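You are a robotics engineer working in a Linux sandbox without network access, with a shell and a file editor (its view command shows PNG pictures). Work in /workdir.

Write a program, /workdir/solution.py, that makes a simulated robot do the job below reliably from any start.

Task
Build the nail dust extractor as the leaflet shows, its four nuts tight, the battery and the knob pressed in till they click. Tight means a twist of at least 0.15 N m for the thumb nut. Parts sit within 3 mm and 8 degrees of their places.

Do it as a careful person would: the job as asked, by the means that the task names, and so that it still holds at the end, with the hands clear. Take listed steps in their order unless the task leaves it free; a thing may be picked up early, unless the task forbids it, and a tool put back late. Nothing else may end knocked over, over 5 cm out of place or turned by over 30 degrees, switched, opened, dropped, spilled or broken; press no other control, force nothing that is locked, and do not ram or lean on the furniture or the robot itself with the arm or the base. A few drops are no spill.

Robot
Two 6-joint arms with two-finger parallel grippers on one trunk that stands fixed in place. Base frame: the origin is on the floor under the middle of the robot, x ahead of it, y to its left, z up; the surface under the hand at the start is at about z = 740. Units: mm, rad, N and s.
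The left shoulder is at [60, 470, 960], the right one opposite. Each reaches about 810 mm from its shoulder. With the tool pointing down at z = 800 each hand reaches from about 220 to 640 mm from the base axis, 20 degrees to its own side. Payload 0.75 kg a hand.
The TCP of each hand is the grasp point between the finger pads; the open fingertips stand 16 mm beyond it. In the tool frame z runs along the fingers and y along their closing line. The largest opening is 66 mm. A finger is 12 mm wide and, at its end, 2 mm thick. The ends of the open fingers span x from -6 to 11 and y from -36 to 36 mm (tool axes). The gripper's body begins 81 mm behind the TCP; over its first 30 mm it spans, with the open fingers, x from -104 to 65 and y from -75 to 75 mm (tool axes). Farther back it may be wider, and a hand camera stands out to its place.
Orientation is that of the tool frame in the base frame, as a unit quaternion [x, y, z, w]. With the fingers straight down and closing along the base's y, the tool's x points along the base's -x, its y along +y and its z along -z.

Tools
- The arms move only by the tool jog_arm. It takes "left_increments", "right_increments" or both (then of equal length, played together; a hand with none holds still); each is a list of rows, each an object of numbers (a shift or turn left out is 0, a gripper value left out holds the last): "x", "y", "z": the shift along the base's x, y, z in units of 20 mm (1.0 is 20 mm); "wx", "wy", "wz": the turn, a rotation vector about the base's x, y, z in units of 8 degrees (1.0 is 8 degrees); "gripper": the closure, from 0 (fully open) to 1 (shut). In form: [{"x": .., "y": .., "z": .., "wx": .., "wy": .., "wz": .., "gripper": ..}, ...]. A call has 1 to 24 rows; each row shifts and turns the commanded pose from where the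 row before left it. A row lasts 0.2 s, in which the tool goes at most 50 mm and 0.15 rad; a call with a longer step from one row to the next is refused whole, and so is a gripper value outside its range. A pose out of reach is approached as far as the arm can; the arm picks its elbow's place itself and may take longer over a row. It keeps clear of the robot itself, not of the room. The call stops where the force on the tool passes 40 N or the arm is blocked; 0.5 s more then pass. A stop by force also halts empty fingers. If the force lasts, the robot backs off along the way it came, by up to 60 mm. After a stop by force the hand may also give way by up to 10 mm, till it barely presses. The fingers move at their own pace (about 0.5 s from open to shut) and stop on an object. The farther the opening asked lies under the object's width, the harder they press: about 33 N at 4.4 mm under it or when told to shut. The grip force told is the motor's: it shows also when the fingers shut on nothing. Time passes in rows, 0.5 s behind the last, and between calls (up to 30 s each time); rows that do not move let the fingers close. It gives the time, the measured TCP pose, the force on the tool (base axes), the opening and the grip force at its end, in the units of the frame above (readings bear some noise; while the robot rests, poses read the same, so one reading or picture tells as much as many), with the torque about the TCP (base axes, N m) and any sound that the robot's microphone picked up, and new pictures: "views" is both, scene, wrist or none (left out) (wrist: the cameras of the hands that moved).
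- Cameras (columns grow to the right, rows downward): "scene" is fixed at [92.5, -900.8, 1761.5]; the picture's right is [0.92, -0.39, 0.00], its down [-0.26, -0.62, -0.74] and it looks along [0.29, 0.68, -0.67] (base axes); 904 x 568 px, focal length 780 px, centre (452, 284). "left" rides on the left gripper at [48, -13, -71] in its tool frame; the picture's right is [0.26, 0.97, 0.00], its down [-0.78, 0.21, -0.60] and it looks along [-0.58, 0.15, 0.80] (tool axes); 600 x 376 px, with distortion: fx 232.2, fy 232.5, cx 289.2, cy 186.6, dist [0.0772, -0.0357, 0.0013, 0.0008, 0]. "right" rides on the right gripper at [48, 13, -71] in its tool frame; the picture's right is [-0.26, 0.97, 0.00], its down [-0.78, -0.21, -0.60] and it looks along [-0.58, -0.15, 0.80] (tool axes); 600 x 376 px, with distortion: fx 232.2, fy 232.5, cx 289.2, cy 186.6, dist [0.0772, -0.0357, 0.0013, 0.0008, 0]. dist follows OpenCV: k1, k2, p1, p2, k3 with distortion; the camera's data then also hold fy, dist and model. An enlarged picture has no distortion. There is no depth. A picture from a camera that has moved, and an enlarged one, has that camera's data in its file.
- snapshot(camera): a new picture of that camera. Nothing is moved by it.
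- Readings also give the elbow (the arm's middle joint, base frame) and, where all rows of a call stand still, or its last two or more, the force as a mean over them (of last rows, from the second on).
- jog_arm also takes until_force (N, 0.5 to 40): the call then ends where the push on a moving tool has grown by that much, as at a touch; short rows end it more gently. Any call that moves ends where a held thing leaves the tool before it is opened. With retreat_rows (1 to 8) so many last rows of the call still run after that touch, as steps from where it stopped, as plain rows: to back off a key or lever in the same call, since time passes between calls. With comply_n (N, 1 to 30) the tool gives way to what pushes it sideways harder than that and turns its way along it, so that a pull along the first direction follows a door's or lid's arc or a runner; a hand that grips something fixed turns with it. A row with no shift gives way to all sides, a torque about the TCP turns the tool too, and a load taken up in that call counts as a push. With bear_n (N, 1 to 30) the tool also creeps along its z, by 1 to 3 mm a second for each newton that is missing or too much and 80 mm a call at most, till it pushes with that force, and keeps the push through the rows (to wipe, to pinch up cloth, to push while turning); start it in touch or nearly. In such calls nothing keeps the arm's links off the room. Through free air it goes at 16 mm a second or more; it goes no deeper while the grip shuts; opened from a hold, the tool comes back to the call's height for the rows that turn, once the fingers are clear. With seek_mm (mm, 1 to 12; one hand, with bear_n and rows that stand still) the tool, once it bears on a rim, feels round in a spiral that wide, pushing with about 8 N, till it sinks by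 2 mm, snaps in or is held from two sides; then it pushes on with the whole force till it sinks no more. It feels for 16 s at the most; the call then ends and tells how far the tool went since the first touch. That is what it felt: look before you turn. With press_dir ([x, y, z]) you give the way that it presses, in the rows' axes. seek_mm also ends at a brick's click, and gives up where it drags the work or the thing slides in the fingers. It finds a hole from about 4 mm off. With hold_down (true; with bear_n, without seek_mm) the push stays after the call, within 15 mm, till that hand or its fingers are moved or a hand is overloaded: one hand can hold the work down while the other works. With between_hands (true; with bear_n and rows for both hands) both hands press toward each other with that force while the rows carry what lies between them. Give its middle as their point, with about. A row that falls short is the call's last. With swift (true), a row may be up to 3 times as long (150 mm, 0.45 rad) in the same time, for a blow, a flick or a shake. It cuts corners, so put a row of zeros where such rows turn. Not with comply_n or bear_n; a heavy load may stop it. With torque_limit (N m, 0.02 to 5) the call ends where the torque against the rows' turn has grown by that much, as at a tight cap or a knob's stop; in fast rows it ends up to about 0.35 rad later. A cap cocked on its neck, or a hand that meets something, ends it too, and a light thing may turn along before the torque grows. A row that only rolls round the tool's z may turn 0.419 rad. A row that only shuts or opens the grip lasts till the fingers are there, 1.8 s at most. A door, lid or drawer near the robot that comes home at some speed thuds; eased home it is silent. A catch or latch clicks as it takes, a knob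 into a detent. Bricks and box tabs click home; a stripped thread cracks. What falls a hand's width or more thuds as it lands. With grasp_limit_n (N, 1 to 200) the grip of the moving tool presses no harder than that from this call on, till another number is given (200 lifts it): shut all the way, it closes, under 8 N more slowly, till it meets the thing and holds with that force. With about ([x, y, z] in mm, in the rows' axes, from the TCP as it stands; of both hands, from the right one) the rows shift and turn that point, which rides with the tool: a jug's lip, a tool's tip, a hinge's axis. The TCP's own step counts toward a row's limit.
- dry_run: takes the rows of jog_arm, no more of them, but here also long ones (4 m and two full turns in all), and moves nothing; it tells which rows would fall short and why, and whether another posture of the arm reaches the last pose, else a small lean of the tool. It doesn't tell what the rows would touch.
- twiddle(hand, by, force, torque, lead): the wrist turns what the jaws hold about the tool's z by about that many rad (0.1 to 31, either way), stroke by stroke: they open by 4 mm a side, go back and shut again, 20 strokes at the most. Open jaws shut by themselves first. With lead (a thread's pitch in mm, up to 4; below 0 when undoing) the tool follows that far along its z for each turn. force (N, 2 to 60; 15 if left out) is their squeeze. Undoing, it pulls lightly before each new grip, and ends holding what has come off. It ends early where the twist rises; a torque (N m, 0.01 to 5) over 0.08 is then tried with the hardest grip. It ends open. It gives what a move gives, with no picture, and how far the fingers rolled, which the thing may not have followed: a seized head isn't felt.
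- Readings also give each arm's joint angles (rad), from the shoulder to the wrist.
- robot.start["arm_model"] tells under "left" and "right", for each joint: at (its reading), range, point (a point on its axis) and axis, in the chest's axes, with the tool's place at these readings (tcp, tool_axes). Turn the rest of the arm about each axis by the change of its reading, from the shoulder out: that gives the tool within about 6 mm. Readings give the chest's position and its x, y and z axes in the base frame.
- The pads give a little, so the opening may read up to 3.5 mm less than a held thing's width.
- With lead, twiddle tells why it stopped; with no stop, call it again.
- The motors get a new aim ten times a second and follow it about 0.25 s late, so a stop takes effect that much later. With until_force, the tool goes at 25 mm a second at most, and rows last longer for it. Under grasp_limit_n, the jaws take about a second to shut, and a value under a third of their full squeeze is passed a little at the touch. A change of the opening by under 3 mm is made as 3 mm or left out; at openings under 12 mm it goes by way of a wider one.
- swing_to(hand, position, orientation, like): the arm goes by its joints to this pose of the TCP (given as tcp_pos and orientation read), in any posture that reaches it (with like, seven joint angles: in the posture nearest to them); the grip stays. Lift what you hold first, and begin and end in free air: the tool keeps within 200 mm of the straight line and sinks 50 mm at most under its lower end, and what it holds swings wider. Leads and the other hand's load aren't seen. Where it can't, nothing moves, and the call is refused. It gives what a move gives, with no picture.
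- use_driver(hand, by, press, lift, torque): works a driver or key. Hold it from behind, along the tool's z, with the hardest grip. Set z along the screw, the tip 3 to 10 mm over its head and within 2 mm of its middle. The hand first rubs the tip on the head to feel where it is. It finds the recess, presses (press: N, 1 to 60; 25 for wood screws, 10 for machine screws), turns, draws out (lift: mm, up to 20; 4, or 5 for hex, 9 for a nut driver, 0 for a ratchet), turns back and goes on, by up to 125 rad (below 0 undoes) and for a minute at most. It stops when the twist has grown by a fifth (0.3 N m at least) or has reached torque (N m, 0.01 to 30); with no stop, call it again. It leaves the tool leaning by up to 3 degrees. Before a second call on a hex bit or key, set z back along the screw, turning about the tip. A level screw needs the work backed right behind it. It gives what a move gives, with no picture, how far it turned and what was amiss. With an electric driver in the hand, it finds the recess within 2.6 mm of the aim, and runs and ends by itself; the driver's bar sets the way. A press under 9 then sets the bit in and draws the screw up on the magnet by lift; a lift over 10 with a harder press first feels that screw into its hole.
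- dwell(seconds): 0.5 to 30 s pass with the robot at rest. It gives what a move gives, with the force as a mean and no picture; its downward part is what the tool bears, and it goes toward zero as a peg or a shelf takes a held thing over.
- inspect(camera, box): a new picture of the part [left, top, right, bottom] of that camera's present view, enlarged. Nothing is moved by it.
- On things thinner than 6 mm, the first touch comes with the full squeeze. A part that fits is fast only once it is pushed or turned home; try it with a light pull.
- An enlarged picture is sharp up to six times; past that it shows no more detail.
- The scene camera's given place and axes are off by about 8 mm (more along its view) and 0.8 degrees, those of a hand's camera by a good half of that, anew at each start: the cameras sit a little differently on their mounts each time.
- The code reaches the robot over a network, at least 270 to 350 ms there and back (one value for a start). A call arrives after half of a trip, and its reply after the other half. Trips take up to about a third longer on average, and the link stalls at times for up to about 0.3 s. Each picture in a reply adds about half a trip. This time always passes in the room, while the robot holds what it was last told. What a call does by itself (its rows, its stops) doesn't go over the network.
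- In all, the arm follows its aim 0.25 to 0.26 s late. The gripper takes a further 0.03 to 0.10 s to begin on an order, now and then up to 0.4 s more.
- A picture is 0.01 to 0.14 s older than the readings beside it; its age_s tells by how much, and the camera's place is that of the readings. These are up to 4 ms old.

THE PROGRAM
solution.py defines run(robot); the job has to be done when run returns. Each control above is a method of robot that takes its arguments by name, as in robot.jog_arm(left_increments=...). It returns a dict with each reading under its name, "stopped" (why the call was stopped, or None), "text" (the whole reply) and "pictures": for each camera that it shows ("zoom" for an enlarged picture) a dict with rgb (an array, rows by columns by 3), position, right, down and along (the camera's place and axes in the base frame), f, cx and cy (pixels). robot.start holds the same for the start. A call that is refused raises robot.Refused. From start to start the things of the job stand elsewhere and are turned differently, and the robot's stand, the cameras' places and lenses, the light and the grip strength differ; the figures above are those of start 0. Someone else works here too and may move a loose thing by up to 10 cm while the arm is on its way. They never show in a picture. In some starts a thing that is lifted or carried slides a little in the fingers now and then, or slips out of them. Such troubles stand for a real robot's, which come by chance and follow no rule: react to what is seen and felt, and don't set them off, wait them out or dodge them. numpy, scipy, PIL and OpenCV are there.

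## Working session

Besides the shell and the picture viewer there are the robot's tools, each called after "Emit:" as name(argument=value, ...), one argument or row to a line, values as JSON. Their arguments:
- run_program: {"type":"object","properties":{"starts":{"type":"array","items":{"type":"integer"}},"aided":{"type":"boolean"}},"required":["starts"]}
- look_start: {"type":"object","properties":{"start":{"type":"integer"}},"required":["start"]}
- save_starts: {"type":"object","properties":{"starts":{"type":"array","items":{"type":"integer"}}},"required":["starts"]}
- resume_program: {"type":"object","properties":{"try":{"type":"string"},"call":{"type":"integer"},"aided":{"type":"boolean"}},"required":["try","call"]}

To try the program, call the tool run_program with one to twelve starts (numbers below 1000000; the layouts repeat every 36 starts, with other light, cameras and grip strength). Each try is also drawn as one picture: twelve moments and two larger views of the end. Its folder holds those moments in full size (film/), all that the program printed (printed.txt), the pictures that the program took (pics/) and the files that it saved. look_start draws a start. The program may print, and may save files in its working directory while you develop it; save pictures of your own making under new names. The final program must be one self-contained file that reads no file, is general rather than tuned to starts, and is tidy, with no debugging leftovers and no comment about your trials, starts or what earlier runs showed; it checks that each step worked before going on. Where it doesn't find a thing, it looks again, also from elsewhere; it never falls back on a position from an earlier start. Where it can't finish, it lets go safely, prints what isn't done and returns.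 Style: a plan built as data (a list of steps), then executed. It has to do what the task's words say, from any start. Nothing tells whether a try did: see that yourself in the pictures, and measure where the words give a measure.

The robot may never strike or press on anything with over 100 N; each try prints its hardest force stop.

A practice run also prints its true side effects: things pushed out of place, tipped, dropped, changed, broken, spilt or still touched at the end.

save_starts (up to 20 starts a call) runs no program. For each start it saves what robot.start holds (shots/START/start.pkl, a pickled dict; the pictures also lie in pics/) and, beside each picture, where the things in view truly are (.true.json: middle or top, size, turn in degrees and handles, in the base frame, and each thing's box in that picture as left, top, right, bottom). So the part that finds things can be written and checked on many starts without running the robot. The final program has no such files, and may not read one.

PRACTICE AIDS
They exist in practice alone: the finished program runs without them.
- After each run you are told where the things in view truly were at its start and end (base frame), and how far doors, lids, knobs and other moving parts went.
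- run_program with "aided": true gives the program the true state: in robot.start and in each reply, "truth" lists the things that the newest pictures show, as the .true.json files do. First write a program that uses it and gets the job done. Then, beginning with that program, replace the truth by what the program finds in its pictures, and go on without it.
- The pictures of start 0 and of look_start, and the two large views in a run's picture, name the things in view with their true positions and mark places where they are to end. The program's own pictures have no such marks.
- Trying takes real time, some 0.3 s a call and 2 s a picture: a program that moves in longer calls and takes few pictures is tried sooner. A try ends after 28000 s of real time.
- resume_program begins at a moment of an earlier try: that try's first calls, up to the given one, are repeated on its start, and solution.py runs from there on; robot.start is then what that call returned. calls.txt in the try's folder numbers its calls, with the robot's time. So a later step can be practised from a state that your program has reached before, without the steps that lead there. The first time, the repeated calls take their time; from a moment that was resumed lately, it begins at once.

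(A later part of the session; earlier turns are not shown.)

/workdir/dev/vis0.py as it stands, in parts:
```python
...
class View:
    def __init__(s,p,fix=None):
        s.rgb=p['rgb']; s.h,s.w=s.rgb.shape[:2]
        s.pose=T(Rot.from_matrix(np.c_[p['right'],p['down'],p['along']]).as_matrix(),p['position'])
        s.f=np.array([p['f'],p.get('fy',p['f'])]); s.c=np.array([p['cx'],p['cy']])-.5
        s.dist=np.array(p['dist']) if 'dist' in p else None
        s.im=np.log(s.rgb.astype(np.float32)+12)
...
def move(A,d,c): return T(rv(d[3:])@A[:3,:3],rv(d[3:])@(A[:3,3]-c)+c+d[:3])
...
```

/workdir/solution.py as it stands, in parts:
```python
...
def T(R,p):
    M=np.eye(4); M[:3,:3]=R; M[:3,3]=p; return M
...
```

View /workdir/out/m.png

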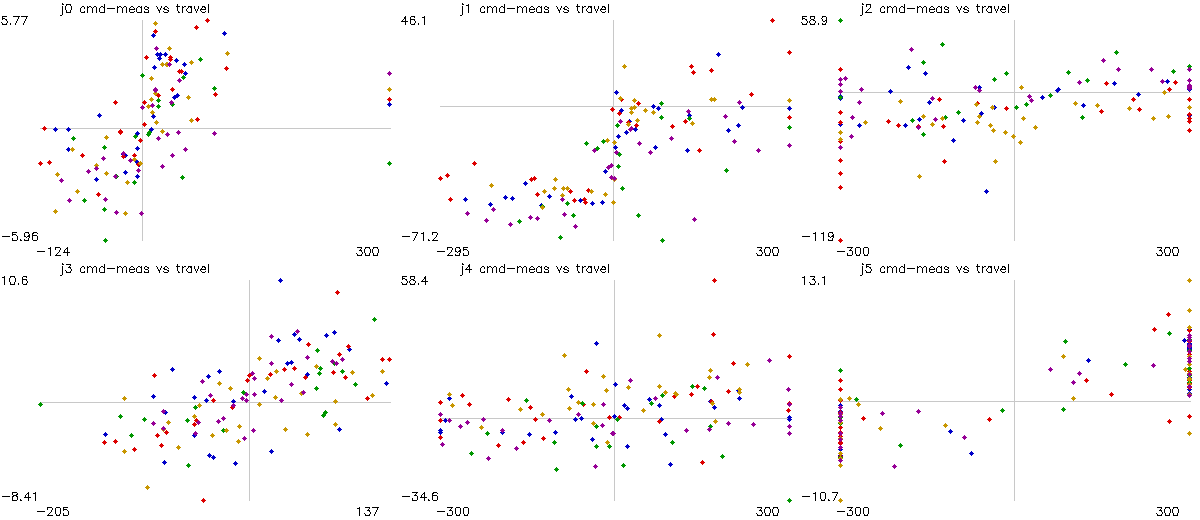

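```bash
cd /workdir; mkdir -p src; cat > src/a_geometry.py <<'E'
import cv2
import numpy as np
from scipy.spatial.transform import Rotation

TABLE = 740.0
UP = np.array([0.0, 0.0, 1.0])


# ---------------------------------------------------------------- geometry

def spin(vector):
    """Rotation matrix of a rotation vector."""
    return cv2.Rodrigues(np.array(vector, float))[0]


def unspin(matrix):
    """Rotation vector of a rotation matrix."""
    axis = np.array([matrix[2, 1] - matrix[1, 2], matrix[0, 2] - matrix[2, 0], matrix[1, 0] - matrix[0, 1]]) / 2
    sine, cosine = np.linalg.norm(axis), (np.trace(matrix) - 1) / 2
    if cosine < -0.99:
        return Rotation.from_matrix(matrix).as_rotvec()
    return axis * (np.arctan2(sine, cosine) / sine if sine > 1e-9 else 1.0)


def pose(place=(0, 0, 0), axes=None):
    result = np.eye(4)
    result[:3, 3] = place
    if axes is not None:
        result[:3, :3] = axes
    return result


def flat(place, yaw=0.0):
    return pose(place, spin([0, 0, yaw]))


def inverse(a):
    return pose(-a[:3, :3].T @ a[:3, 3], a[:3, :3].T)


def carry(a, points):
    return np.asarray(points) @ a[:3, :3].T + a[:3, 3]


def shifted(a, shift):
    return pose(shift) @ a


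def raised(a, height):
    return shifted(a, height * UP)


def nudged(a, twist, pivot):
    """The pose a, turned by twist[3:] about the pivot and shifted by twist[:3]."""
    turn = spin(twist[3:])
    return pose(pivot - turn @ pivot + twist[:3], turn) @ a


def twist_between(a, b, pivot):
    """The twist about the pivot that takes pose a to pose b."""
    change = b @ inverse(a)
    return np.r_[carry(change, pivot) - pivot, unspin(change[:3, :3])]


def blend(a, b, t):
    turn = unspin(b[:3, :3] @ a[:3, :3].T)
    return pose(a[:3, 3] + t * (b[:3, 3] - a[:3, 3]), spin(t * turn) @ a[:3, :3])


def line_of(a, b, step, turn_step=0.1):
    """Poses along the straight way from a to b, without a."""
    twist = twist_between(a, b, a[:3, 3])
    count = int(max(np.linalg.norm(twist[:3]) / step, np.linalg.norm(twist[3:]) / turn_step)) + 1
    return [blend(a, b, (i + 1) / count) for i in range(count)]


def hand_pose(place, yaw=0.0, lean=0.0):
    """Fingers down, closing across the heading yaw, their tips swung towards that heading by lean."""
    return pose(place, spin([0, 0, yaw]) @ spin([0, -lean, 0]) @ np.diag([-1.0, 1.0, -1.0]))


def yaw_of(a):
    return np.arctan2(a[1, 0], a[0, 0])


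def tilt_of(a):
    return np.arccos(np.clip(a[2, 2], -1, 1))


def wrapped(angle):
    return (angle + np.pi) % (2 * np.pi) - np.pi


def unit(vector):
    return np.asarray(vector, float) / (np.linalg.norm(vector) + 1e-12)


def heading(vector):
    return np.arctan2(vector[1], vector[0])


def spread(shift, turn):
    """Covariance of a twist with these deviations (mm, degrees), one for all axes or one for each."""
    return np.diag(np.r_[np.broadcast_to(shift, 3), np.radians(np.broadcast_to(turn, 3))] ** 2)


def moved_spread(covariance, offset):
    """A twist's covariance, told about a pivot that lies at this offset from its own."""
    lever = np.eye(6)
    lever[:3, 3:] = np.cross(np.eye(3), offset).T
    return lever @ covariance @ lever.T
E
cat > src/b_arm.py <<'E'


# ---------------------------------------------------------------- arms

class Chain:
    """Kinematics of one arm."""
    JOINTS = [0, 1, 3, 4, 5, 6]

    def __init__(self, model, chest):
        self.home = np.array(model["at"])[self.JOINTS]
        self.limits = np.array(model["range"])[self.JOINTS]
        self.points = carry(chest, np.array(model["point"])[self.JOINTS])
        self.axes = np.array([chest[:3, :3] @ unit(model["axis"][j]) for j in self.JOINTS])
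        self.tool = chest @ pose(model["tcp"], Rotation.from_matrix(np.transpose(model["tool_axes"])).as_matrix())
        self.shoulder = self.points[1]
        self.wrist = carry(inverse(self.tool), self.points[4])

    def forward(self, q, jacobian=False):
        turn, shift = np.eye(3), np.zeros(3)
        axes, points = np.empty((6, 3)), np.empty((6, 3))
        for j in range(6):
            axes[j], points[j] = turn @ self.axes[j], turn @ self.points[j] + shift
            turn = turn @ spin(self.axes[j] * (q[j] - self.home[j]))
            shift = points[j] - turn @ self.points[j]
        tool = pose(shift, turn) @ self.tool
        if jacobian:
            return tool, np.vstack([np.cross(axes, tool[:3, 3] - points).T, axes.T])
        return tool

    def stretch(self, tool):
        return np.linalg.norm(carry(tool, self.wrist) - self.shoulder)

    def seed(self, tool):
        """A rough elbow-up posture for a pose."""
        q = np.array([0.0, 0.4, 1.3, 0.0, 1.3, 0.0])
        towards = carry(tool, self.wrist) - self.shoulder
        q[0] = wrapped(heading(towards) - heading(self.forward(q)[:3, 3] - self.shoulder)) * self.axes[0, 2]
        rough, jacobian = self.forward(q, True)
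        q[5] = unspin(tool[:3, :3] @ rough[:3, :3].T) @ jacobian[3:, 5]
        return q

    def solve(self, tool, q=None):
        """Joint angles for a pose, sought from q on; None where there are none."""
        q = self.seed(tool) if q is None else np.array(q)
        scale = np.array([1, 1, 1, 200, 200, 200.0])
        for _ in range(40):
            now, jacobian = self.forward(q, True)
            error = scale * twist_between(now, tool, now[:3, 3])
            if np.abs(error).max() < 0.02:
                return q
            jacobian = jacobian * scale[:, None]
            step = np.linalg.solve(jacobian.T @ jacobian + 4 * np.eye(6), jacobian.T @ error)
            q = q + step * min(1.0, 0.4 / np.abs(step).max())
        return None


class Arm:
    """One arm with its hand. All poses that it takes and gives are true ones, as far as it is calibrated."""
    REACH = 598.0
    SAG = np.array([0, -26, -10, 0, 0, 0]) / 1000
    FRICTION = np.array([2, 23, 9, 3, 3, 4]) / 1000

    def __init__(self, robot, side):
        start = robot.start
        self.robot, self.side, self.reply = robot, side, start
        self.chain = Chain(start["arm_model"][side], pose(start["chest position"], np.transpose(start["chest axes"])))
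        self.offsets = np.zeros(6)
        self.mount = np.eye(4)
        self.doubt = spread(9, 4)
        self.lead = np.array([self.SAG - self.FRICTION, self.SAG + self.FRICTION])
        self.travel = np.zeros(6)
        self.command = self.read_pose()
        self.closure = 0.0
        self.nominal_mount = inverse(self.read_pose()) @ camera_pose(start["pictures"][side])

    def reading(self, name):
        return self.reply[self.side + "_" + name]

    def read_pose(self):
        return pose(self.reading("tcp_pos"), Rotation.from_quat(self.reading("orientation")).as_matrix())

    def angles(self, tool=None):
        """The motors' angles; the read pose of the tool resolves them more finely than their own readings."""
        q = np.array(self.reading("joint angles"))[Chain.JOINTS]
        now, jacobian = self.chain.forward(q, True)
        weight = np.array([10, 10, 10, 1000, 1000, 1000.0]) if tool is None else np.array([10, 10, 10, 1e4, 1e4, 1e4])
        error = weight * twist_between(now, self.read_pose() if tool is None else tool, now[:3, 3])
        jacobian = jacobian * weight[:, None]
        return q + np.linalg.solve(jacobian.T @ jacobian + 1e6 * np.eye(6), jacobian.T @ error)

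    @property
    def tool(self):
        return self.chain.forward(self.angles() + self.offsets)

    @property
    def gap(self):
        return self.reading("finger_gap")

    def posture(self, tool, near=None):
        """Motor angles that bring the tool to a pose; None if it is out of reach."""
        if self.chain.stretch(tool) > self.REACH + 4:
            return None
        q = self.chain.solve(tool, None if near is None else near + self.offsets)
        if q is None:
            return None
        q = q - self.offsets
        if near is None:
            q[5] = wrapped(q[5])
        inside = (q > self.chain.limits[:, 0] + 0.06).all() and (q < self.chain.limits[:, 1] - 0.06).all()
        return q if inside and q[2] > 0.36 and q[4] > 0.25 else None

    def send(self, commands, closures=None, **options):
        """Plays these commanded poses as rows; tells why they were stopped, if they were."""
        rows = []
        for i, goal in enumerate(commands):
            for target in line_of(self.command, goal, 48, 0.14):
                twist = twist_between(self.command, target, self.command[:3, 3])
                values = np.r_[twist[:3] / 20, twist[3:] / np.radians(8)]
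                rows.append(dict(zip(("x", "y", "z", "wx", "wy", "wz"), values.tolist())))
                self.command = target
            if closures is not None and closures[i] is not None:
                rows[-1]["gripper"] = self.closure = float(closures[i])
        for first in range(0, len(rows), 24):
            self.reply = self.robot.jog_arm(**{self.side + "_increments": rows[first:first + 24]}, **options)
            if self.reply["stopped"]:
                self.command = self.read_pose()
                return self.reply["stopped"]
        return None

    def commands_for(self, postures):
        """Commanded poses that lead each joint by what its friction and sag take."""
        commands, last = [], self.angles()
        for q in postures:
            self.travel = np.clip(self.travel + (q - last) / 0.0007, -1, 1)
            share = (self.travel + 1) / 2
            commands.append(self.chain.forward(q + self.lead[0] * (1 - share) + self.lead[1] * share))
            last = q
        return commands

    def play(self, postures, hold=1):
        """Runs through postures and then eases off, so that the joints don't creep on."""
        commands = self.commands_for(postures)
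        middle = self.lead.mean(0)
        eased = self.chain.forward(postures[-1] + middle + 0.3 * self.travel * (self.lead[1] - middle))
        return self.send(commands + commands[-1:] * hold + [eased])

    def postures_along(self, poses):
        postures = [self.angles()]
        for tool in poses:
            postures.append(self.posture(tool, postures[-1]))
            if postures[-1] is None:
                raise Trouble("the way is out of the %s arm's reach" % self.side)
        return postures[1:]

    def slide(self, goal, step=20.0):
        """A straight move."""
        return self.play(self.postures_along(line_of(self.tool, goal, step)))

    def settle(self, goal, across=0.4, along=1.5, tries=6):
        """Corrects the pose in free air until it is within these errors; learns each joint's lead from them."""
        q = self.postures_along([goal])[0]
        for _ in range(tries):
            tool = self.tool
            error = twist_between(tool, goal, tool[:3, 3])
            if np.hypot(*error[:2]) < across and abs(error[2]) < along and np.linalg.norm(error[3:]) < across / 50:
                return True
            miss = np.clip(q - self.angles(), -0.015, 0.015)
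            self.lead[0] += 0.8 * miss * (self.travel < -0.9)
            self.lead[1] += 0.8 * miss * (self.travel > 0.9)
            self.lead = np.clip(self.lead, self.SAG - self.FRICTION - 0.025, self.SAG + self.FRICTION + 0.025)
            self.lead[1] = np.maximum(self.lead[1], self.lead[0] + self.FRICTION)
            self.travel[:] = 0
            self.play([q])
        return False

    def anchor(self):
        """Makes the commanded pose known exactly. Free air only."""
        goal = self.read_pose()
        self.reply = self.robot.swing_to(hand=self.side, position=goal[:3, 3].tolist(),
                                         orientation=Rotation.from_matrix(goal[:3, :3]).as_quat().tolist(),
                                         like=list(self.reading("joint angles")))
        self.command = goal

    def open_to(self, gap, **options):
        return self.send([self.command], [np.clip(1 - gap / 66, 0, 1)], **options)

    def view_of(self, picture):
        q = self.angles(camera_pose(picture) @ inverse(self.nominal_mount))
        return View(picture, self.chain.forward(q + self.offsets) @ self.nominal_mount @ self.mount, self, q)

    def refresh(self):
        self.reply = self.robot.dwell(seconds=0.5)

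    def look(self, box=None):
        if box is None:
            return self.view_of(self.robot.snapshot(camera=self.side)["pictures"][self.side])
        return self.view_of(self.robot.inspect(camera=self.side, box=[int(b) for b in box])["pictures"]["zoom"])


class Trouble(Exception):
    """A step that didn't work."""
E
cat > src/c_vision.py <<'E'


# ---------------------------------------------------------------- pictures

def camera_pose(picture):
    axes = np.column_stack([picture["right"], picture["down"], picture["along"]])
    return pose(picture["position"], Rotation.from_matrix(axes).as_matrix())


class View:
    """A picture with the place that it was taken from."""

    def __init__(self, picture, place, arm=None, angles=None):
        self.rgb, self.pose, self.angles = picture["rgb"], place, angles
        self.height, self.width = self.rgb.shape[:2]
        self.focal = np.array([picture["f"], picture.get("fy", picture["f"])])
        self.centre = np.array([picture["cx"], picture["cy"]]) - 0.5
        self.lens = np.array(picture["dist"], float) if "dist" in picture else None
        self.tone = np.log(self.rgb.astype(np.float32) + 12)
        self.free = np.ones((self.height, self.width), np.uint8)
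        dark = (self.rgb.max(2) < 62).astype(np.uint8)
        self.free = 1 - cv2.dilate(cv2.morphologyEx(dark, cv2.MORPH_OPEN, np.ones((9, 9))), np.ones((7, 7)))

    @property
    def eye(self):
        return self.pose[:3, 3]

    def depth(self, points):
        return (points - self.eye) @ self.pose[:3, 2]

    def project(self, points):
        local = (points - self.eye) @ self.pose[:3, :3]
        ray = local[..., :2] / np.maximum(local[..., 2:], 1)
        if self.lens is not None:
            k1, k2, p1, p2 = self.lens[:4]
            x, y = ray[..., 0], ray[..., 1]
            r = np.minimum(x * x + y * y, 2.2)
            gain = 1 + k1 * r + k2 * r * r
            ray = np.stack([x * gain + 2 * p1 * x * y + p2 * (r + 2 * x * x),
                            y * gain + p1 * (r + 2 * y * y) + 2 * p2 * x * y], -1)
        return ray * self.focal + self.centre

    def rays(self, pixels):
        ray = (np.reshape(pixels, (-1, 1, 2)) - self.centre) / self.focal
        if self.lens is not None:
            ray = cv2.undistortPoints(ray, np.eye(3), self.lens)
        return np.c_[ray.reshape(-1, 2), np.ones(len(ray))] @ self.pose[:3, :3].T

    def on_level(self, pixels, z):
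        rays = self.rays(pixels)
        return self.eye + rays * ((z - self.eye[2]) / np.minimum(rays[:, 2:], -1e-3))

    def sample(self, image, pixels, blend_mode=cv2.INTER_LINEAR, border=cv2.BORDER_REPLICATE):
        pixels = pixels.astype(np.float32)
        return cv2.remap(image, pixels[..., 0], pixels[..., 1], blend_mode, borderMode=border)

    def shows(self, pixels):
        """Which pixels lie in the picture and clear of the fingers."""
        x, y = np.clip(np.rint(pixels[..., 0]), 0, self.width - 1), np.clip(np.rint(pixels[..., 1]), 0, self.height - 1)
        inside = (x > 2) & (x < self.width - 3) & (y > 2) & (y < self.height - 3)
        return inside & (self.free[y.astype(int), x.astype(int)] > 0)

    def edge_maps(self, slack):
        """For each of eight directions, how strong an edge runs within slack pixels."""
        tone = cv2.GaussianBlur(self.tone, (0, 0), 0.9)
        dx, dy = cv2.Sobel(tone, cv2.CV_32F, 1, 0) / 4, cv2.Sobel(tone, cv2.CV_32F, 0, 1) / 4
        steps = np.array([contrast(dx * np.cos(a) + dy * np.sin(a)) for a in np.arange(8, dtype=np.float32) * np.pi / 8])
        steps *= (steps > 0.9 * steps.max(0)) * self.free
        disc = cv2.getStructuringElement(cv2.MORPH_ELLIPSE, (2 * slack + 1,) * 2)
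        return np.array([cv2.GaussianBlur(cv2.dilate(s * s / (s * s + 0.005), disc), (0, 0), slack * 0.7) for s in steps])


def contrast(step):
    """Size of a step in log colour, with a change of hue counted more than one of brightness."""
    grey = step.mean(-1)
    return np.sqrt(grey ** 2 + 2 * ((step - grey[..., None]) ** 2).sum(-1))


class Shape:
    """The edges of a part in its own frame, and the solids that hide them."""

    def __init__(self, step=4.0):
        self.step = step
        self.edges = np.zeros((0, 9))
        self.rods, self.boxes, self.drums = [], [], []

    def line(self, a, b, bright=(0, 0, 0)):
        """An edge; bright points to the side that is the lighter one, where that is known."""
        a, b = np.array(a, float), np.array(b, float)
        count = max(1, int(np.linalg.norm(b - a) / self.step))
        points = a + (np.arange(count)[:, None] + 0.5) / count * (b - a)
        self.edges = np.vstack([self.edges, np.c_[points, np.tile(np.r_[unit(b - a), bright], (count, 1))]])

    def rectangle(self, x0, x1, y0, y1, z, inside=0):
        """Inside is 1 where the inside is the lighter, -1 where it is the darker."""
        self.line((x0, y0, z), (x0, y1, z), (inside, 0, 0))
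        self.line((x1, y0, z), (x1, y1, z), (-inside, 0, 0))
        self.line((x0, y0, z), (x1, y0, z), (0, inside, 0))
        self.line((x0, y1, z), (x1, y1, z), (0, -inside, 0))

    def circle(self, x, y, z, radius, inside=0):
        count = max(12, int(2 * np.pi * radius / self.step))
        angle = np.arange(count) * 2 * np.pi / count
        out = np.c_[np.cos(angle), np.sin(angle), 0 * angle]
        self.edges = np.vstack([self.edges, np.c_[[x, y, z] + radius * out, np.cross(UP, out), -inside * out]])

    def visible(self, eye):
        """Rows of point, direction and lighter side for the edges that can be seen from the eye."""
        edges = [self.edges]
        for x, y, radius, z0, z1 in self.rods:
            away = np.r_[eye[:2] - [x, y], 0]
            ratio = radius / np.linalg.norm(away)
            heights = np.linspace(z0, z1, max(2, int(2 * (z1 - z0) / self.step)))
            for side in (1, -1) if ratio < 0.7 else ():
                rim = [x, y, 0] + radius * (unit(away) * ratio + side * np.cross(UP, unit(away)) * np.sqrt(1 - ratio ** 2))
                edges.append(np.c_[rim + heights[:, None] * UP, np.tile([0, 0, 1, 0, 0, 0], (len(heights), 1))])
        edges = np.vstack(edges)
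        return edges[~self.hides(edges[:, :3], eye)]

    def hides(self, points, eye):
        ray = eye - points
        ray[np.abs(ray) < 1e-6] = 1e-6
        hidden = np.zeros(len(points), bool)
        for low, high in self.boxes:
            a, b = (np.add(low, 0.3) - points) / ray, (np.subtract(high, 0.3) - points) / ray
            enter, leave = np.minimum(a, b).max(1), np.maximum(a, b).min(1)
            hidden |= (enter < leave) & (leave > 0) & (enter < 1)
        for x, y, radius, z0, z1 in self.drums:
            a, b = (z0 + 0.1 - points[:, 2]) / ray[:, 2], (z1 - 0.1 - points[:, 2]) / ray[:, 2]
            enter, leave = np.maximum(np.minimum(a, b), 0), np.minimum(np.maximum(a, b), 1)
            offset = points[:, :2] - [x, y]
            nearest = np.clip(-(offset * ray[:, :2]).sum(1) / (ray[:, :2] ** 2).sum(1), enter, leave)
            hidden |= (enter < leave) & (np.linalg.norm(offset + nearest[:, None] * ray[:, :2], axis=1) < radius - 0.15)
        return hidden


def edge_pixels(view, shape, place, covers=()):
    """Points, pixels, normals and lighter sides of a shape's edges that the view shows."""
    edges = shape.visible(carry(inverse(place), view.eye))
    points = carry(place, edges[:, :3])
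    pixels = view.project(points)
    keep = view.shows(pixels) & (view.depth(points) > 20)
    for cover, cover_place in covers:
        back = inverse(cover_place)
        keep &= ~cover.hides(carry(back, points), carry(back, view.eye))
    edges, points, pixels = edges[keep], points[keep], pixels[keep]
    along = view.project(points + 0.3 * edges[:, 3:6] @ place[:3, :3].T) - pixels
    normals = along[:, ::-1] * [-1, 1] / (np.linalg.norm(along, axis=1)[:, None] + 1e-9)
    lighter = view.project(points + 0.3 * edges[:, 6:] @ place[:3, :3].T) - pixels
    return points, pixels, normals, np.sign((lighter * normals).sum(1).round(6))


def edge_candidates(view, pixels, normals, lighter, reach):
    """Offsets and weights of the picture's edges along each normal."""
    offsets = np.arange(-reach - 2, reach + 3)
    across = pixels[:, None] + normals[:, None] * offsets[None, :, None]
    along = (normals[:, ::-1] * [1, -1])[:, None]
    profile = sum(view.sample(view.tone, across + k * along) for k in (-3, -1.5, 0, 1.5, 3)) / 5
    step = profile[:, 2:] - profile[:, :-2]
    size = contrast(step) * view.shows(across[:, 1:-1])
    size[step.mean(2) * lighter[:, None] < -0.01] *= 0.15
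    before, here, after = size[:, :-2], size[:, 1:-1], size[:, 2:]
    peak = (here > before) & (here >= after) & (before > 0) & (after > 0)
    fraction = 0.5 * (before - after) / np.minimum(before - 2 * here + after, -1e-9)
    return offsets[2:-2] + peak * fraction, peak * (here ** 2 / (here ** 2 + 0.06 ** 2)) ** 1.5


class Fit:
    """A shape's pose as its edges in some views tell it, given a guess and that guess's covariance."""
    WIDE, NEAR, FINE = (9, 7, 5, 3.5, 2.5, 1.7, 1.2, 1), (4, 3, 2, 1.4, 1), (2, 1.4, 1)

    def __init__(self, views, shape, guess, covariance, blurs=NEAR, start=None, covers=()):
        self.pose = guess if start is None else start
        self.pivot = pivot = guess[:3, 3]
        self.support, self.count, self.information = 0.0, 0, np.zeros((6, 6))
        prior = np.linalg.inv(covariance)
        for blur in blurs:
            slopes, offsets, weights = [], [], []
            for view in views:
                points, pixels, normals, lighter = edge_pixels(view, shape, self.pose, covers)
                if len(points):
                    push = np.stack([((view.project(points + 0.05 * axis) - pixels) * normals).sum(1) / 0.05
                                     for axis in np.eye(3)], 1)
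                    slopes.append(np.c_[push, np.cross(points - pivot, push)])
                    found = edge_candidates(view, pixels, normals, lighter, int(2.5 * blur) + 2)
                    offsets.append(found[0])
                    weights.append(found[1])
            if not slopes:
                self.support, self.count = 0.0, 0
                break
            slopes, offsets, weights = np.vstack(slopes), np.vstack(offsets), np.vstack(weights)
            so_far, twist = twist_between(guess, self.pose, pivot), np.zeros(6)
            for _ in range(4):
                likely = weights * np.exp(-0.5 * ((offsets - (slopes @ twist)[:, None]) / blur) ** 2)
                total = likely.sum(1)
                trust = 0.3 * total / (total + 0.15) / blur ** 2
                aim = (likely * offsets).sum(1) / (total + 1e-9)
                self.information = slopes.T @ (slopes * trust[:, None])
                twist = np.linalg.solve(self.information + prior, slopes.T @ (trust * aim) - prior @ so_far)
            self.pose = nudged(self.pose, twist, pivot)
            self.support, self.count = likely.max(1).sum(), len(likely)
        self.covariance = np.linalg.inv(self.information + prior)

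    @property
    def quality(self):
        return self.support / (self.count + 5)


def search(views, shape, places, yaws, keep=5, slack=2, least=0.3):
    """The flat poses among these places and yaws at which the shape's edges best meet the pictures' edges."""
    scores, counts = np.zeros((2, len(yaws), len(places)))
    middle = places.mean(0)
    for view in views:
        maps = view.edge_maps(slack)
        for i, yaw in enumerate(yaws):
            edges = shape.visible(carry(inverse(flat(middle, yaw)), view.eye))
            edges = edges[::len(edges) // 150 + 1]
            turn = spin([0, 0, yaw])
            points = places[:, None] + edges[:, :3] @ turn.T
            pixels = view.project(points)
            along = view.project(points + edges[:, 3:6] @ turn.T) - pixels
            bins = np.rint(np.arctan2(along[..., 0], -along[..., 1]) * 8 / np.pi).astype(int) % 8
            shown = view.shows(pixels)
            x, y = (np.rint(pixels) * shown[..., None]).astype(int).transpose(2, 0, 1)
            scores[i] += (maps[bins, y, x] * shown).sum(1) / len(edges)
            counts[i] += shown.mean(1)
    scores /= counts + least
    best = []
    for _ in range(keep):
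        i, j = np.unravel_index(scores.argmax(), scores.shape)
        best.append(flat(places[j], yaws[i]))
        scores[np.ix_(np.abs(wrapped(yaws - yaws[i])) < 0.15, np.linalg.norm(places - places[j], axis=1) < 10)] = -1
    return best


def grid(middle, half_x, half_y, step):
    x, y = np.meshgrid(np.arange(-half_x, half_x + 0.1, step), np.arange(-half_y, half_y + 0.1, step))
    return np.c_[x.ravel(), y.ravel(), 0 * x.ravel()] + middle
E
cat > src/d_parts.py <<'E'


# ---------------------------------------------------------------- the parts (mm)

WALL_TOP, FLOOR, DECK = 77.7, 8.5, 46.1
POSTS = [(52.5, 52.5), (52.5, -52.5), (-52.5, 52.5), (-52.5, -52.5)]


def housing_shape():
    """Origin on the table under the middle of the posts; x to the back, y to the left."""
    s = Shape()
    s.rectangle(-81.9, 132.1, -81.9, 81.9, WALL_TOP)
    s.rectangle(-78.2, 78.2, -78.2, 78.2, WALL_TOP, -1)
    s.rectangle(-81.9, 132.1, -134.1, -81.9, DECK)
    s.rectangle(25.1, 93.8, -125.2, -90.6, DECK, -1)
    s.rectangle(25.1, 93.8, -125.2, -90.6, DECK - 24.4)
    s.rectangle(-78.2, 78.2, -78.2, 78.2, FLOOR)
    s.line((-81.9, -134.1, 6), (132.1, -134.1, 6))
    s.line((-81.9, -134.1, 6), (-81.9, -81.9, 6))
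    s.line((-81.9, -134.1, 6), (-81.9, -134.1, DECK))
    s.line((-81.9, -81.9, 6), (-81.9, -81.9, DECK))
    s.line((-81.9, 81.9, 6), (-81.9, 81.9, WALL_TOP))
    s.rods = [(x, y, 2.35, FLOOR + 3, 85) for x, y in POSTS]
    s.rods += [(105, 50, 3.8, 79, 85), (105, -50, 3.8, 79, 85), (-42, -108, 2.85, DECK + 1, 53)]
    s.boxes = [((-82, -82, 0), (-78, 82, WALL_TOP)), ((78, -82, 0), (132, 82, WALL_TOP)),
               ((-82, 78, 0), (132, 82, WALL_TOP)), ((-82, -82, 0), (132, -78, WALL_TOP)),
               ((-82, -134, 0), (25, -80, DECK)), ((94, -134, 0), (132, -80, DECK)),
               ((-82, -134, 0), (132, -125.2, DECK)), ((-82, -90.6, 0), (132, -80, DECK))]
    return s
E
cat > src/e_calibration.py <<'E'


# ---------------------------------------------------------------- calibration

class Calibration:
    """Finds each arm's joint offsets and camera mount from its views of things that lie flat and still."""
    ARM_DOUBT = np.r_[0.03, 0.03, 0.04, 0.06, 0.04, 0.05, [4.0] * 3, [0.005] * 3]

    def __init__(self, arms):
        self.arms = arms
        self.state = np.zeros(24)
        self.prior = self.state.copy()
        self.doubt = np.tile(self.ARM_DOUBT, 2)
        self.covariance = np.diag(self.doubt ** 2)
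        self.marks, self.sightings = {}, []

    def add_mark(self, name, place):
        self.marks[name] = len(self.state)
        values = np.r_[place[:3, 3], yaw_of(place)]
        self.state, self.prior = np.r_[self.state, values], np.r_[self.prior, values]
        self.doubt = np.r_[self.doubt, 40, 40, 1.0, 0.2]
        self.solve(0)

    def mark(self, name, state=None):
        values = (self.state if state is None else state)[self.marks[name]:]
        return flat(values[:3], values[3])

    def seen_from(self, state, arm, angles, name):
        """The pose of a mark in the camera's frame."""
        values = state[12 * self.arms.index(arm):]
        camera = arm.chain.forward(angles + values[:6]) @ arm.nominal_mount @ pose(values[6:9], spin(values[9:12]))
        return inverse(camera) @ self.mark(name, state)

    def miss(self, arm, angles, name, camera, place):
        """How far the model puts a mark from this place, and how that changes with the model."""
        def error(state):
            return twist_between(place, camera @ self.seen_from(state, arm, angles, name), place[:3, 3])
        now, slopes = error(self.state), np.zeros((6, len(self.state)))
        first = 12 * self.arms.index(arm)
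        for i in [*range(first, first + 12), *range(self.marks[name], self.marks[name] + 4)]:
            slopes[:, i] = (error(self.state + 1e-5 * np.eye(len(self.state))[i]) - now) / 1e-5
        return now, slopes

    def expect(self, arm, view, name):
        """Where the view should show a mark, with the covariance of that."""
        place = self.mark(name)
        slopes = self.miss(arm, view.angles, name, view.pose, place)[1]
        return place, slopes @ self.covariance @ slopes.T + moved_spread(spread(1, 0.25), place[:3, 3] - view.eye)

    def add(self, arm, view, name, fit):
        floor = moved_spread(spread(0.25, 0.06), fit.pose[:3, 3] - view.eye) + spread(0.15, 0.06)
        covariance = np.linalg.inv(fit.information + np.linalg.inv(spread(100, 30))) * 4 + floor
        self.sightings.append((arm, view.angles, name, view.pose, fit.pose, np.linalg.inv(covariance)))
        self.solve()

    def solve(self, rounds=3):
        self.misfits = []
        for i in range(rounds + 1):
            matrix, vector = np.diag(self.doubt ** -2.0), (self.prior - self.state) / self.doubt ** 2
            self.misfits = []
            for *sighting, weight in self.sightings:
                error, slopes = self.miss(*sighting)
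                self.misfits.append(error @ weight @ error)
                weight = weight / (1 + (i > 0) * self.misfits[-1] / 20)
                matrix, vector = matrix + slopes.T @ weight @ slopes, vector - slopes.T @ weight @ error
            self.covariance = np.linalg.inv(matrix)
            if rounds:
                self.state = self.state + self.covariance @ vector
        for arm, values in zip(self.arms, self.state[:24].reshape(2, 12)):
            arm.offsets, arm.mount = values[:6].copy(), pose(values[6:9], spin(values[9:]))
E
cat > dev/c4.py <<'E'
import sys,time,pickle; sys.path.insert(0,'dev')
from plot import *
for f in 'a_geometry b_arm c_vision d_parts e_calibration'.split(): exec(open(f'src/{f}.py').read())
np.set_printoptions(suppress=True,precision=1,linewidth=200)
import json
H=housing_shape(); ims=[]
for st in range(0,36,2):
    d=pickle.load(open(f'shots/{st}/start.pkl','rb')); p=d['pictures']['left']; v=View(p,camera_pose(p))
    h=[t for t in json.load(open(f'shots/{st}/pics/000_scene.true.json'))['things'] if 'housing' in t['name']][0]
    t0=time.time()
    c=search([v],H,grid([450,110,740],130,200,7),np.radians(np.arange(-16,17,4.)),keep=6,slack=2)
    t1=time.time()
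    F=[Fit([v],H,g,moved_spread(spread(9,4),g[:3,3]-v.eye)+spread([10,10,1],[.1,.1,4]),Fit.NEAR) for g in c]
    b=max(F,key=lambda f:f.quality*min(1,f.count/300)); 
    print(st,b.pose[:3,3]-h['centre']+[25,-26,44],[(round(f.quality,2),f.count) for f in F],round(t1-t0,1),round(time.time()-t1,1))
E
python3 dev/c4.py | sed 's/np.float64//g'
```

```text
0 [ 9.4 -9.7  7.3] [((0.62), 743), ((0.62), 743), ((0.46), 745), ((0.62), 743), ((0.62), 743), ((0.62), 743)] 0.4 0.1
2 [-3.4 -7.2 -9.2] [((0.78), 532), ((0.44), 640), ((0.28), 589), ((0.78), 532), ((0.29), 579), ((0.23), 812)] 0.4 0.1
4 [ 1.  -0.  -1.4] [((0.73), 951), ((0.73), 951), ((0.73), 951), ((0.73), 951), ((0.73), 951), ((0.49), 957)] 0.4 0.2
6 [19.2 17.9 -5.8] [((0.65), 625), ((0.37), 617), ((0.25), 550), ((0.23), 552), ((0.65), 614), ((0.26), 615)] 0.4 0.1
8 [-20.9 -28.1   0.7] [((0.75), 658), ((0.4), 665), ((0.5), 672), ((0.75), 658), ((0.3), 627), ((0.26), 713)] 0.4 0.1
10 [ 56.8 -73.3   3.2] [((0.56), 378), ((0.42), 334), ((0.53), 366), ((0.52), 383), ((0.41), 376), ((0.47), 348)] 0.4 0.1
12 [  4.9  13.2 -12.5] [((0.65), 631), ((0.31), 749), ((0.65), 631), ((0.65), 632), ((0.25), 685), ((0.25), 670)] 0.4 0.1
14 [ -6.9 -15.   -3.4] [((0.67), 635), ((0.35), 670), ((0.67), 635), ((0.27), 690), ((0.32), 634), ((0.22), 645)] 0.4 0.1
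16 [ 1.   6.9 -1.4] [((0.71), 880), ((0.71), 879), ((0.71), 879), ((0.3), 827), ((0.71), 880), ((0.26), 818)] 0.4 0.2
18 [ -1.9  27.8 -13.4] [((0.76), 830), ((0.76), 830), ((0.76), 830), ((0.31), 744), ((0.74), 839), ((0.76), 830)] 0.4 0.2
20 [-3.1  6.1 -3.1] [((0.75), 655), ((0.43), 604), ((0.29), 580), ((0.36), 590), ((0.75), 658), ((0.75), 656)] 0.4 0.1
22 [-25.4 -21.8  -3.3] [((0.73), 691), ((0.26), 778), ((0.32), 735), ((0.3), 720), ((0.28), 706), ((0.73), 691)] 0.4 0.1
24 [ 4.9  3.1 -2. ] [((0.77), 916), ((0.77), 916), ((0.77), 917), ((0.77), 916), ((0.77), 916), ((0.77), 916)] 0.4 0.2
26 [-5.   5.6  2.1] [((0.76), 806), ((0.76), 806), ((0.77), 807), ((0.77), 806), ((0.36), 801), ((0.77), 807)] 0.4 0.1
28 [ 13.6 -16.5  10.2] [((0.69), 268), ((0.39), 322), ((0.41), 126), ((0.54), 118), ((0.18), 715), ((0.25), 295)] 0.4 0.1
30 [-1.6 -9.5  6.7] [((0.65), 854), ((0.65), 854), ((0.65), 854), ((0.65), 854), ((0.65), 854), ((0.37), 901)] 0.4 0.1
32 [-0.9 -0.1 11.1] [((0.69), 643), ((0.39), 574), ((0.26), 621), ((0.34), 703), ((0.69), 643), ((0.23), 915)] 0.4 0.1
34 [  4.4  15.7 -11.5] [((0.71), 662), ((0.43), 674), ((0.27), 635), ((0.3), 651), ((0.26), 694), ((0.23), 770)] 0.4 0.1
```

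```bash
cd /workdir; python3 -c "
import cv2,numpy as np,sys
sys.path.insert(0,'dev')
from plot import grid
r=lambda s,c:cv2.imread(f'shots/{s}/pics/000_{c}.png')
z=lambda im,x,y,w:cv2.resize(im[y:y+w*376//600,x:x+w],(600,376),interpolation=cv2.INTER_CUBIC)
grid([r(10,'left'),r(10,'right'),z(r(13,'scene'),480,300,300),r(13,'right')],2,'out/m.png')"
```

```text
(no output)
```

View /workdir/out/m.png

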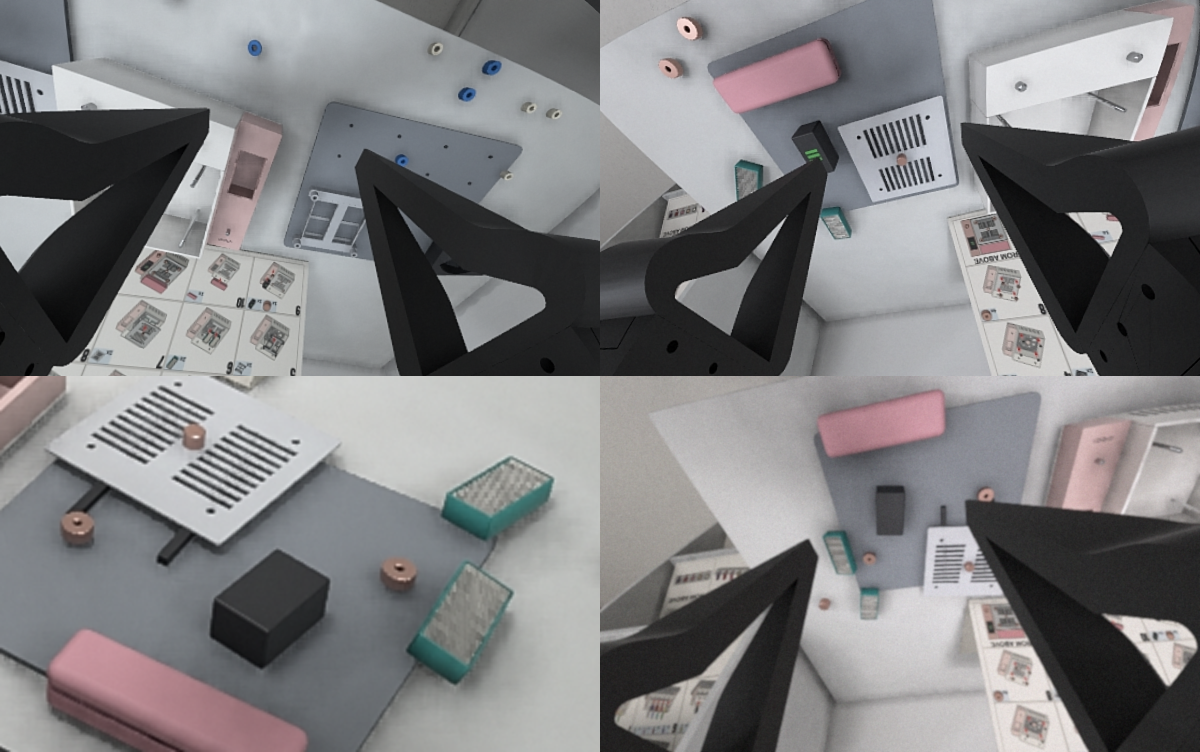

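```bash
cd /workdir
cat > dev/build.py <<'E'
import sys,glob
s=''.join(open(f).read() for f in sorted(glob.glob('/workdir/src/*.py')))
for f in sys.argv[1:]: s+='\n\n'+open(f'/workdir/dev/{f}.py').read()
compile(s,'solution.py','exec'); open('/workdir/solution.py','w').write(s)
E
cat > dev/x_close.py <<'E'
import pickle,time
np.set_printoptions(suppress=True,precision=1,linewidth=200)
SIGHT=unit([-0.30,0.0,1.0])
def aim(arm,target,dist,yaw,lean,roll=0):
    t=hand_pose((0,0,0),yaw,lean)@pose(axes=spin([roll,0,0]))
    return shifted(t,target-carry(t,arm.nominal_mount[:3,3]+dist*SIGHT))
def travel(arm,goal,z=930):
    t=arm.tool; q0=arm.angles(); 
    if t[2,3]<z-5:
        try: arm.slide(raised(t,z-t[2,3]),35)
        except Trouble: arm.slide(raised(t,(z-t[2,3])/2),35)
    q0=arm.angles(); hi=raised(goal,max(0,z-goal[2,3])); q1=arm.posture(hi)
    if q1 is None: hi=raised(goal,max(0,z-goal[2,3])/2); q1=arm.posture(hi)
    if q1 is None: hi=goal; q1=arm.posture(hi)
    n=int(max(np.abs(q1-q0)/[.07,.07,.12,.12,.12,.12]))+1
    s=arm.play([q0+(q1-q0)*(i+1)/n for i in range(n)])
    if hi[2,3]>goal[2,3]: s=s or arm.slide(goal)
    if s: print('STOP',s)
def park(arm):
    travel(arm,hand_pose((330,arm.chain.shoulder[1]*1.05,1020)))
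def zoom(arm,pts,view=None,margin=12):
    cam=arm.tool@arm.nominal_mount@arm.mount
    p=dict(arm.robot.start['pictures'][arm.side]); v=View(p,cam); u=v.project(np.array(pts,float))
    lo,hi=np.clip(u.min(0)-margin,0,[600,376]),np.clip(u.max(0)+margin,0,[600,376])
    return arm.look([*lo,*hi])
def calibrate(robot):
    L,R=arms=[Arm(robot,'left'),Arm(robot,'right')]; H=housing_shape(); cal=Calibration(arms)
    for a in arms: a.anchor()
    park(R); travel(L,hand_pose((350,100,1040)))
    v=L.look()
    c=search([v],H,grid([470,80,740],130,200,8),np.radians(np.arange(-180,180,5.)),keep=8)
    b=max([Fit([v],H,g,moved_spread(spread(9,4),g[:3,3]-v.eye)+spread([10,10,1],[.1,.1,4]),Fit.NEAR) for g in c],key=lambda f:f.quality*min(1,f.count/300))
    cal.add_mark('housing',flat([*b.pose[:2,3],TABLE],yaw_of(b.pose))); cal.add(L,v,'housing',b)
    rng=np.random.default_rng(0)
    for a in arms:
        mid=carry(cal.mark('housing'),[20,-30,50]); rad=heading(mid-a.chain.shoulder); C=[]
        for _ in range(600):
            d=rng.uniform(200,420); t=aim(a,mid,d,rad+rng.uniform(-2,2),rng.uniform(-.4,.7),rng.uniform(-.5,.5))
            if t[2,3]<900 or t[0,3]>mid[0]+30 or carry(t,[-120,0,-100])[0]>mid[0]+150 or carry(t,[-120,0,-100])[2]<900: continue
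            q=a.posture(t)
            if q is None or abs(q[3])>1: continue
            cam=t@a.nominal_mount; J=cal.miss(a,q,'housing',cam,cal.mark('housing'))[1]
            C.append((t,J,moved_spread(spread(.25,.06),mid-cam[:3,3])+spread(d*d/3e5,d/3000)))
        P=cal.covariance.copy(); picks=[]
        for i in range(9):
            k=int(np.argmax([np.linalg.slogdet(J@P@J.T+N)[1]-np.linalg.slogdet(N)[1] for t,J,N in C])); t,J,N=C.pop(k)
            P=P-P@J.T@np.linalg.solve(J@P@J.T+N,J@P); picks.append(t)
        while picks:
            k=int(np.argmin([np.abs(a.posture(t)-a.angles()).max() for t in picks])); t=picks.pop(k)
            travel(a,t,0); v=a.look(); g,cov=cal.expect(a,v,'housing')
            starts=[g]+[nudged(g,rng.multivariate_normal(np.zeros(6),cov),g[:3,3]) for _ in range(25 if np.trace(cov[:3,:3])>50 else 3)]
            b=max([Fit([v],H,g,cov,Fit.NEAR,s) for s in starts],key=lambda f:f.quality*min(1,f.count/300))
            z=zoom(a,carry(b.pose,[[x,y,60] for x in(-82,132) for y in(-134,82)]))
            b=Fit([z,v],H,g,cov*25,Fit.FINE,b.pose)
            if b.quality>.45: cal.add(a,v,'housing',b)
            print(a.side,len(C),round(b.quality,2),b.count,twist_between(g,b.pose,g[:3,3])*[1,1,1,57,57,57],np.sqrt(np.diag(cov))*[1,1,1,57,57,57])
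        park(a)
    print('misfit',np.array(cal.misfits)); print('state',cal.state[:24].reshape(2,12)*([1e3]*6+[1]*3+[1e3]*3),cal.state[24:]*[1,1,1,57.3]); print('sd',np.sqrt(np.diag(cal.covariance))[:24].reshape(2,12)*([1e3]*6+[1]*3+[1e3]*3))
    return arms,cal
def keep(v): return dict(rgb=v.rgb,pose=v.pose,f=v.focal,c=v.centre,lens=v.lens)
def run(robot):
    truth=robot.start['truth']; arms,cal=calibrate(robot); L,R=arms; OUT=[]
    print('t',L.reply['time'],R.reply['time'],time.process_time())
    seen=set()
    todo=[(t['name'],np.array(t['centre'],float),max(t['size'])) for t in truth if t['name'] not in seen and not seen.add(t['name']) and 'housing' not in t['name']]
    gr=[t for t in todo if 'grille' in t[0]][0][1]
    todo.append(('battery',gr+[-50,-120,5],130))
    for name,c,size in todo:
        a=L if c[1]>60 else R; rad=heading(c-a.chain.shoulder)
        for yaw,lean,roll in ((0,-.28,0),(0,.5,0),(1.2,.1,.3),(-1.2,.1,-.3),(0,.15,0)):
            t=aim(a,c,170+size*.9,rad+yaw,lean,roll)
            if a.posture(t) is None or t[2,3]<835 or carry(t,[-120,0,-100])[0]>730: continue
            travel(a,t,900); a.settle(t,1,3,2)
            z=zoom(a,[c+np.array([x,y,z])*size for x in(-.55,.55) for y in (-.55,.55) for z in (-.1,.1)],margin=4); OUT.append((name,c,keep(z)))
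        park(a)
    sc=robot.snapshot(camera='scene')['pictures']['scene']; sv=View(sc,camera_pose(sc)); OUT.append(('scene',None,keep(sv)))
    for k,yaw in enumerate((0,np.pi/2)):
        p=np.array([330,-250,1000.]); t=hand_pose(p,heading(p-sv.eye)+yaw); travel(R,t); R.open_to(20); R.settle(t)
        u=sv.project(p+[0,0,70]); w=140*sv.focal[0]/sv.depth(p)
        z=robot.inspect(camera='scene',box=[int(x) for x in (u[0]-w,u[1]-w*.8,u[0]+w,u[1]+w*.8)])['pictures']['zoom']; OUT.append(('hand',R.tool,keep(View(z,camera_pose(z)))))
    for a in arms:
        travel(a,hand_pose((400,a.chain.shoulder[1]*.6,950),0,.3))
        for g in (66,40,20,0):
            a.open_to(g); v=a.look(); OUT.append(('finger',(a.side,a.gap,a.tool),keep(v))); v=a.look([170,80,430,240]); OUT.append(('fingerz',(a.side,a.gap,a.tool),keep(v)))
    # motion accuracy
    a=L; rng=np.random.default_rng(1)
    for base in (hand_pose((470,130,880),-.7),hand_pose((350,350,860),-.4),hand_pose((520,50,880),-.7,.3)):
        travel(a,base); 
        for i in range(4):
            g=shifted(base,rng.normal(size=3)*[3,3,5]); t0=a.reply['time']; a.slide(g); e0=twist_between(a.tool,g,g[:3,3])*[1,1,1,57,57,57]; ok=a.settle(g)
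            print('settle',e0,ok,twist_between(a.tool,g,g[:3,3])*[1,1,1,57,57,57],round(a.reply['time']-t0,1),a.lead*1000 if i==3 else '')
        for i in range(6):
            g=raised(g,-4); a.play(a.postures_along([raised(g,2),g]),0); print('  down',twist_between(a.tool,g,g[:3,3])*[1,1,1,57,57,57],np.array(a.reading('ft_force')))
    pickle.dump((truth,cal.state,OUT),open('close.pkl','wb'))
E
python3 dev/build.py x_close
```

```text
(no output)
```

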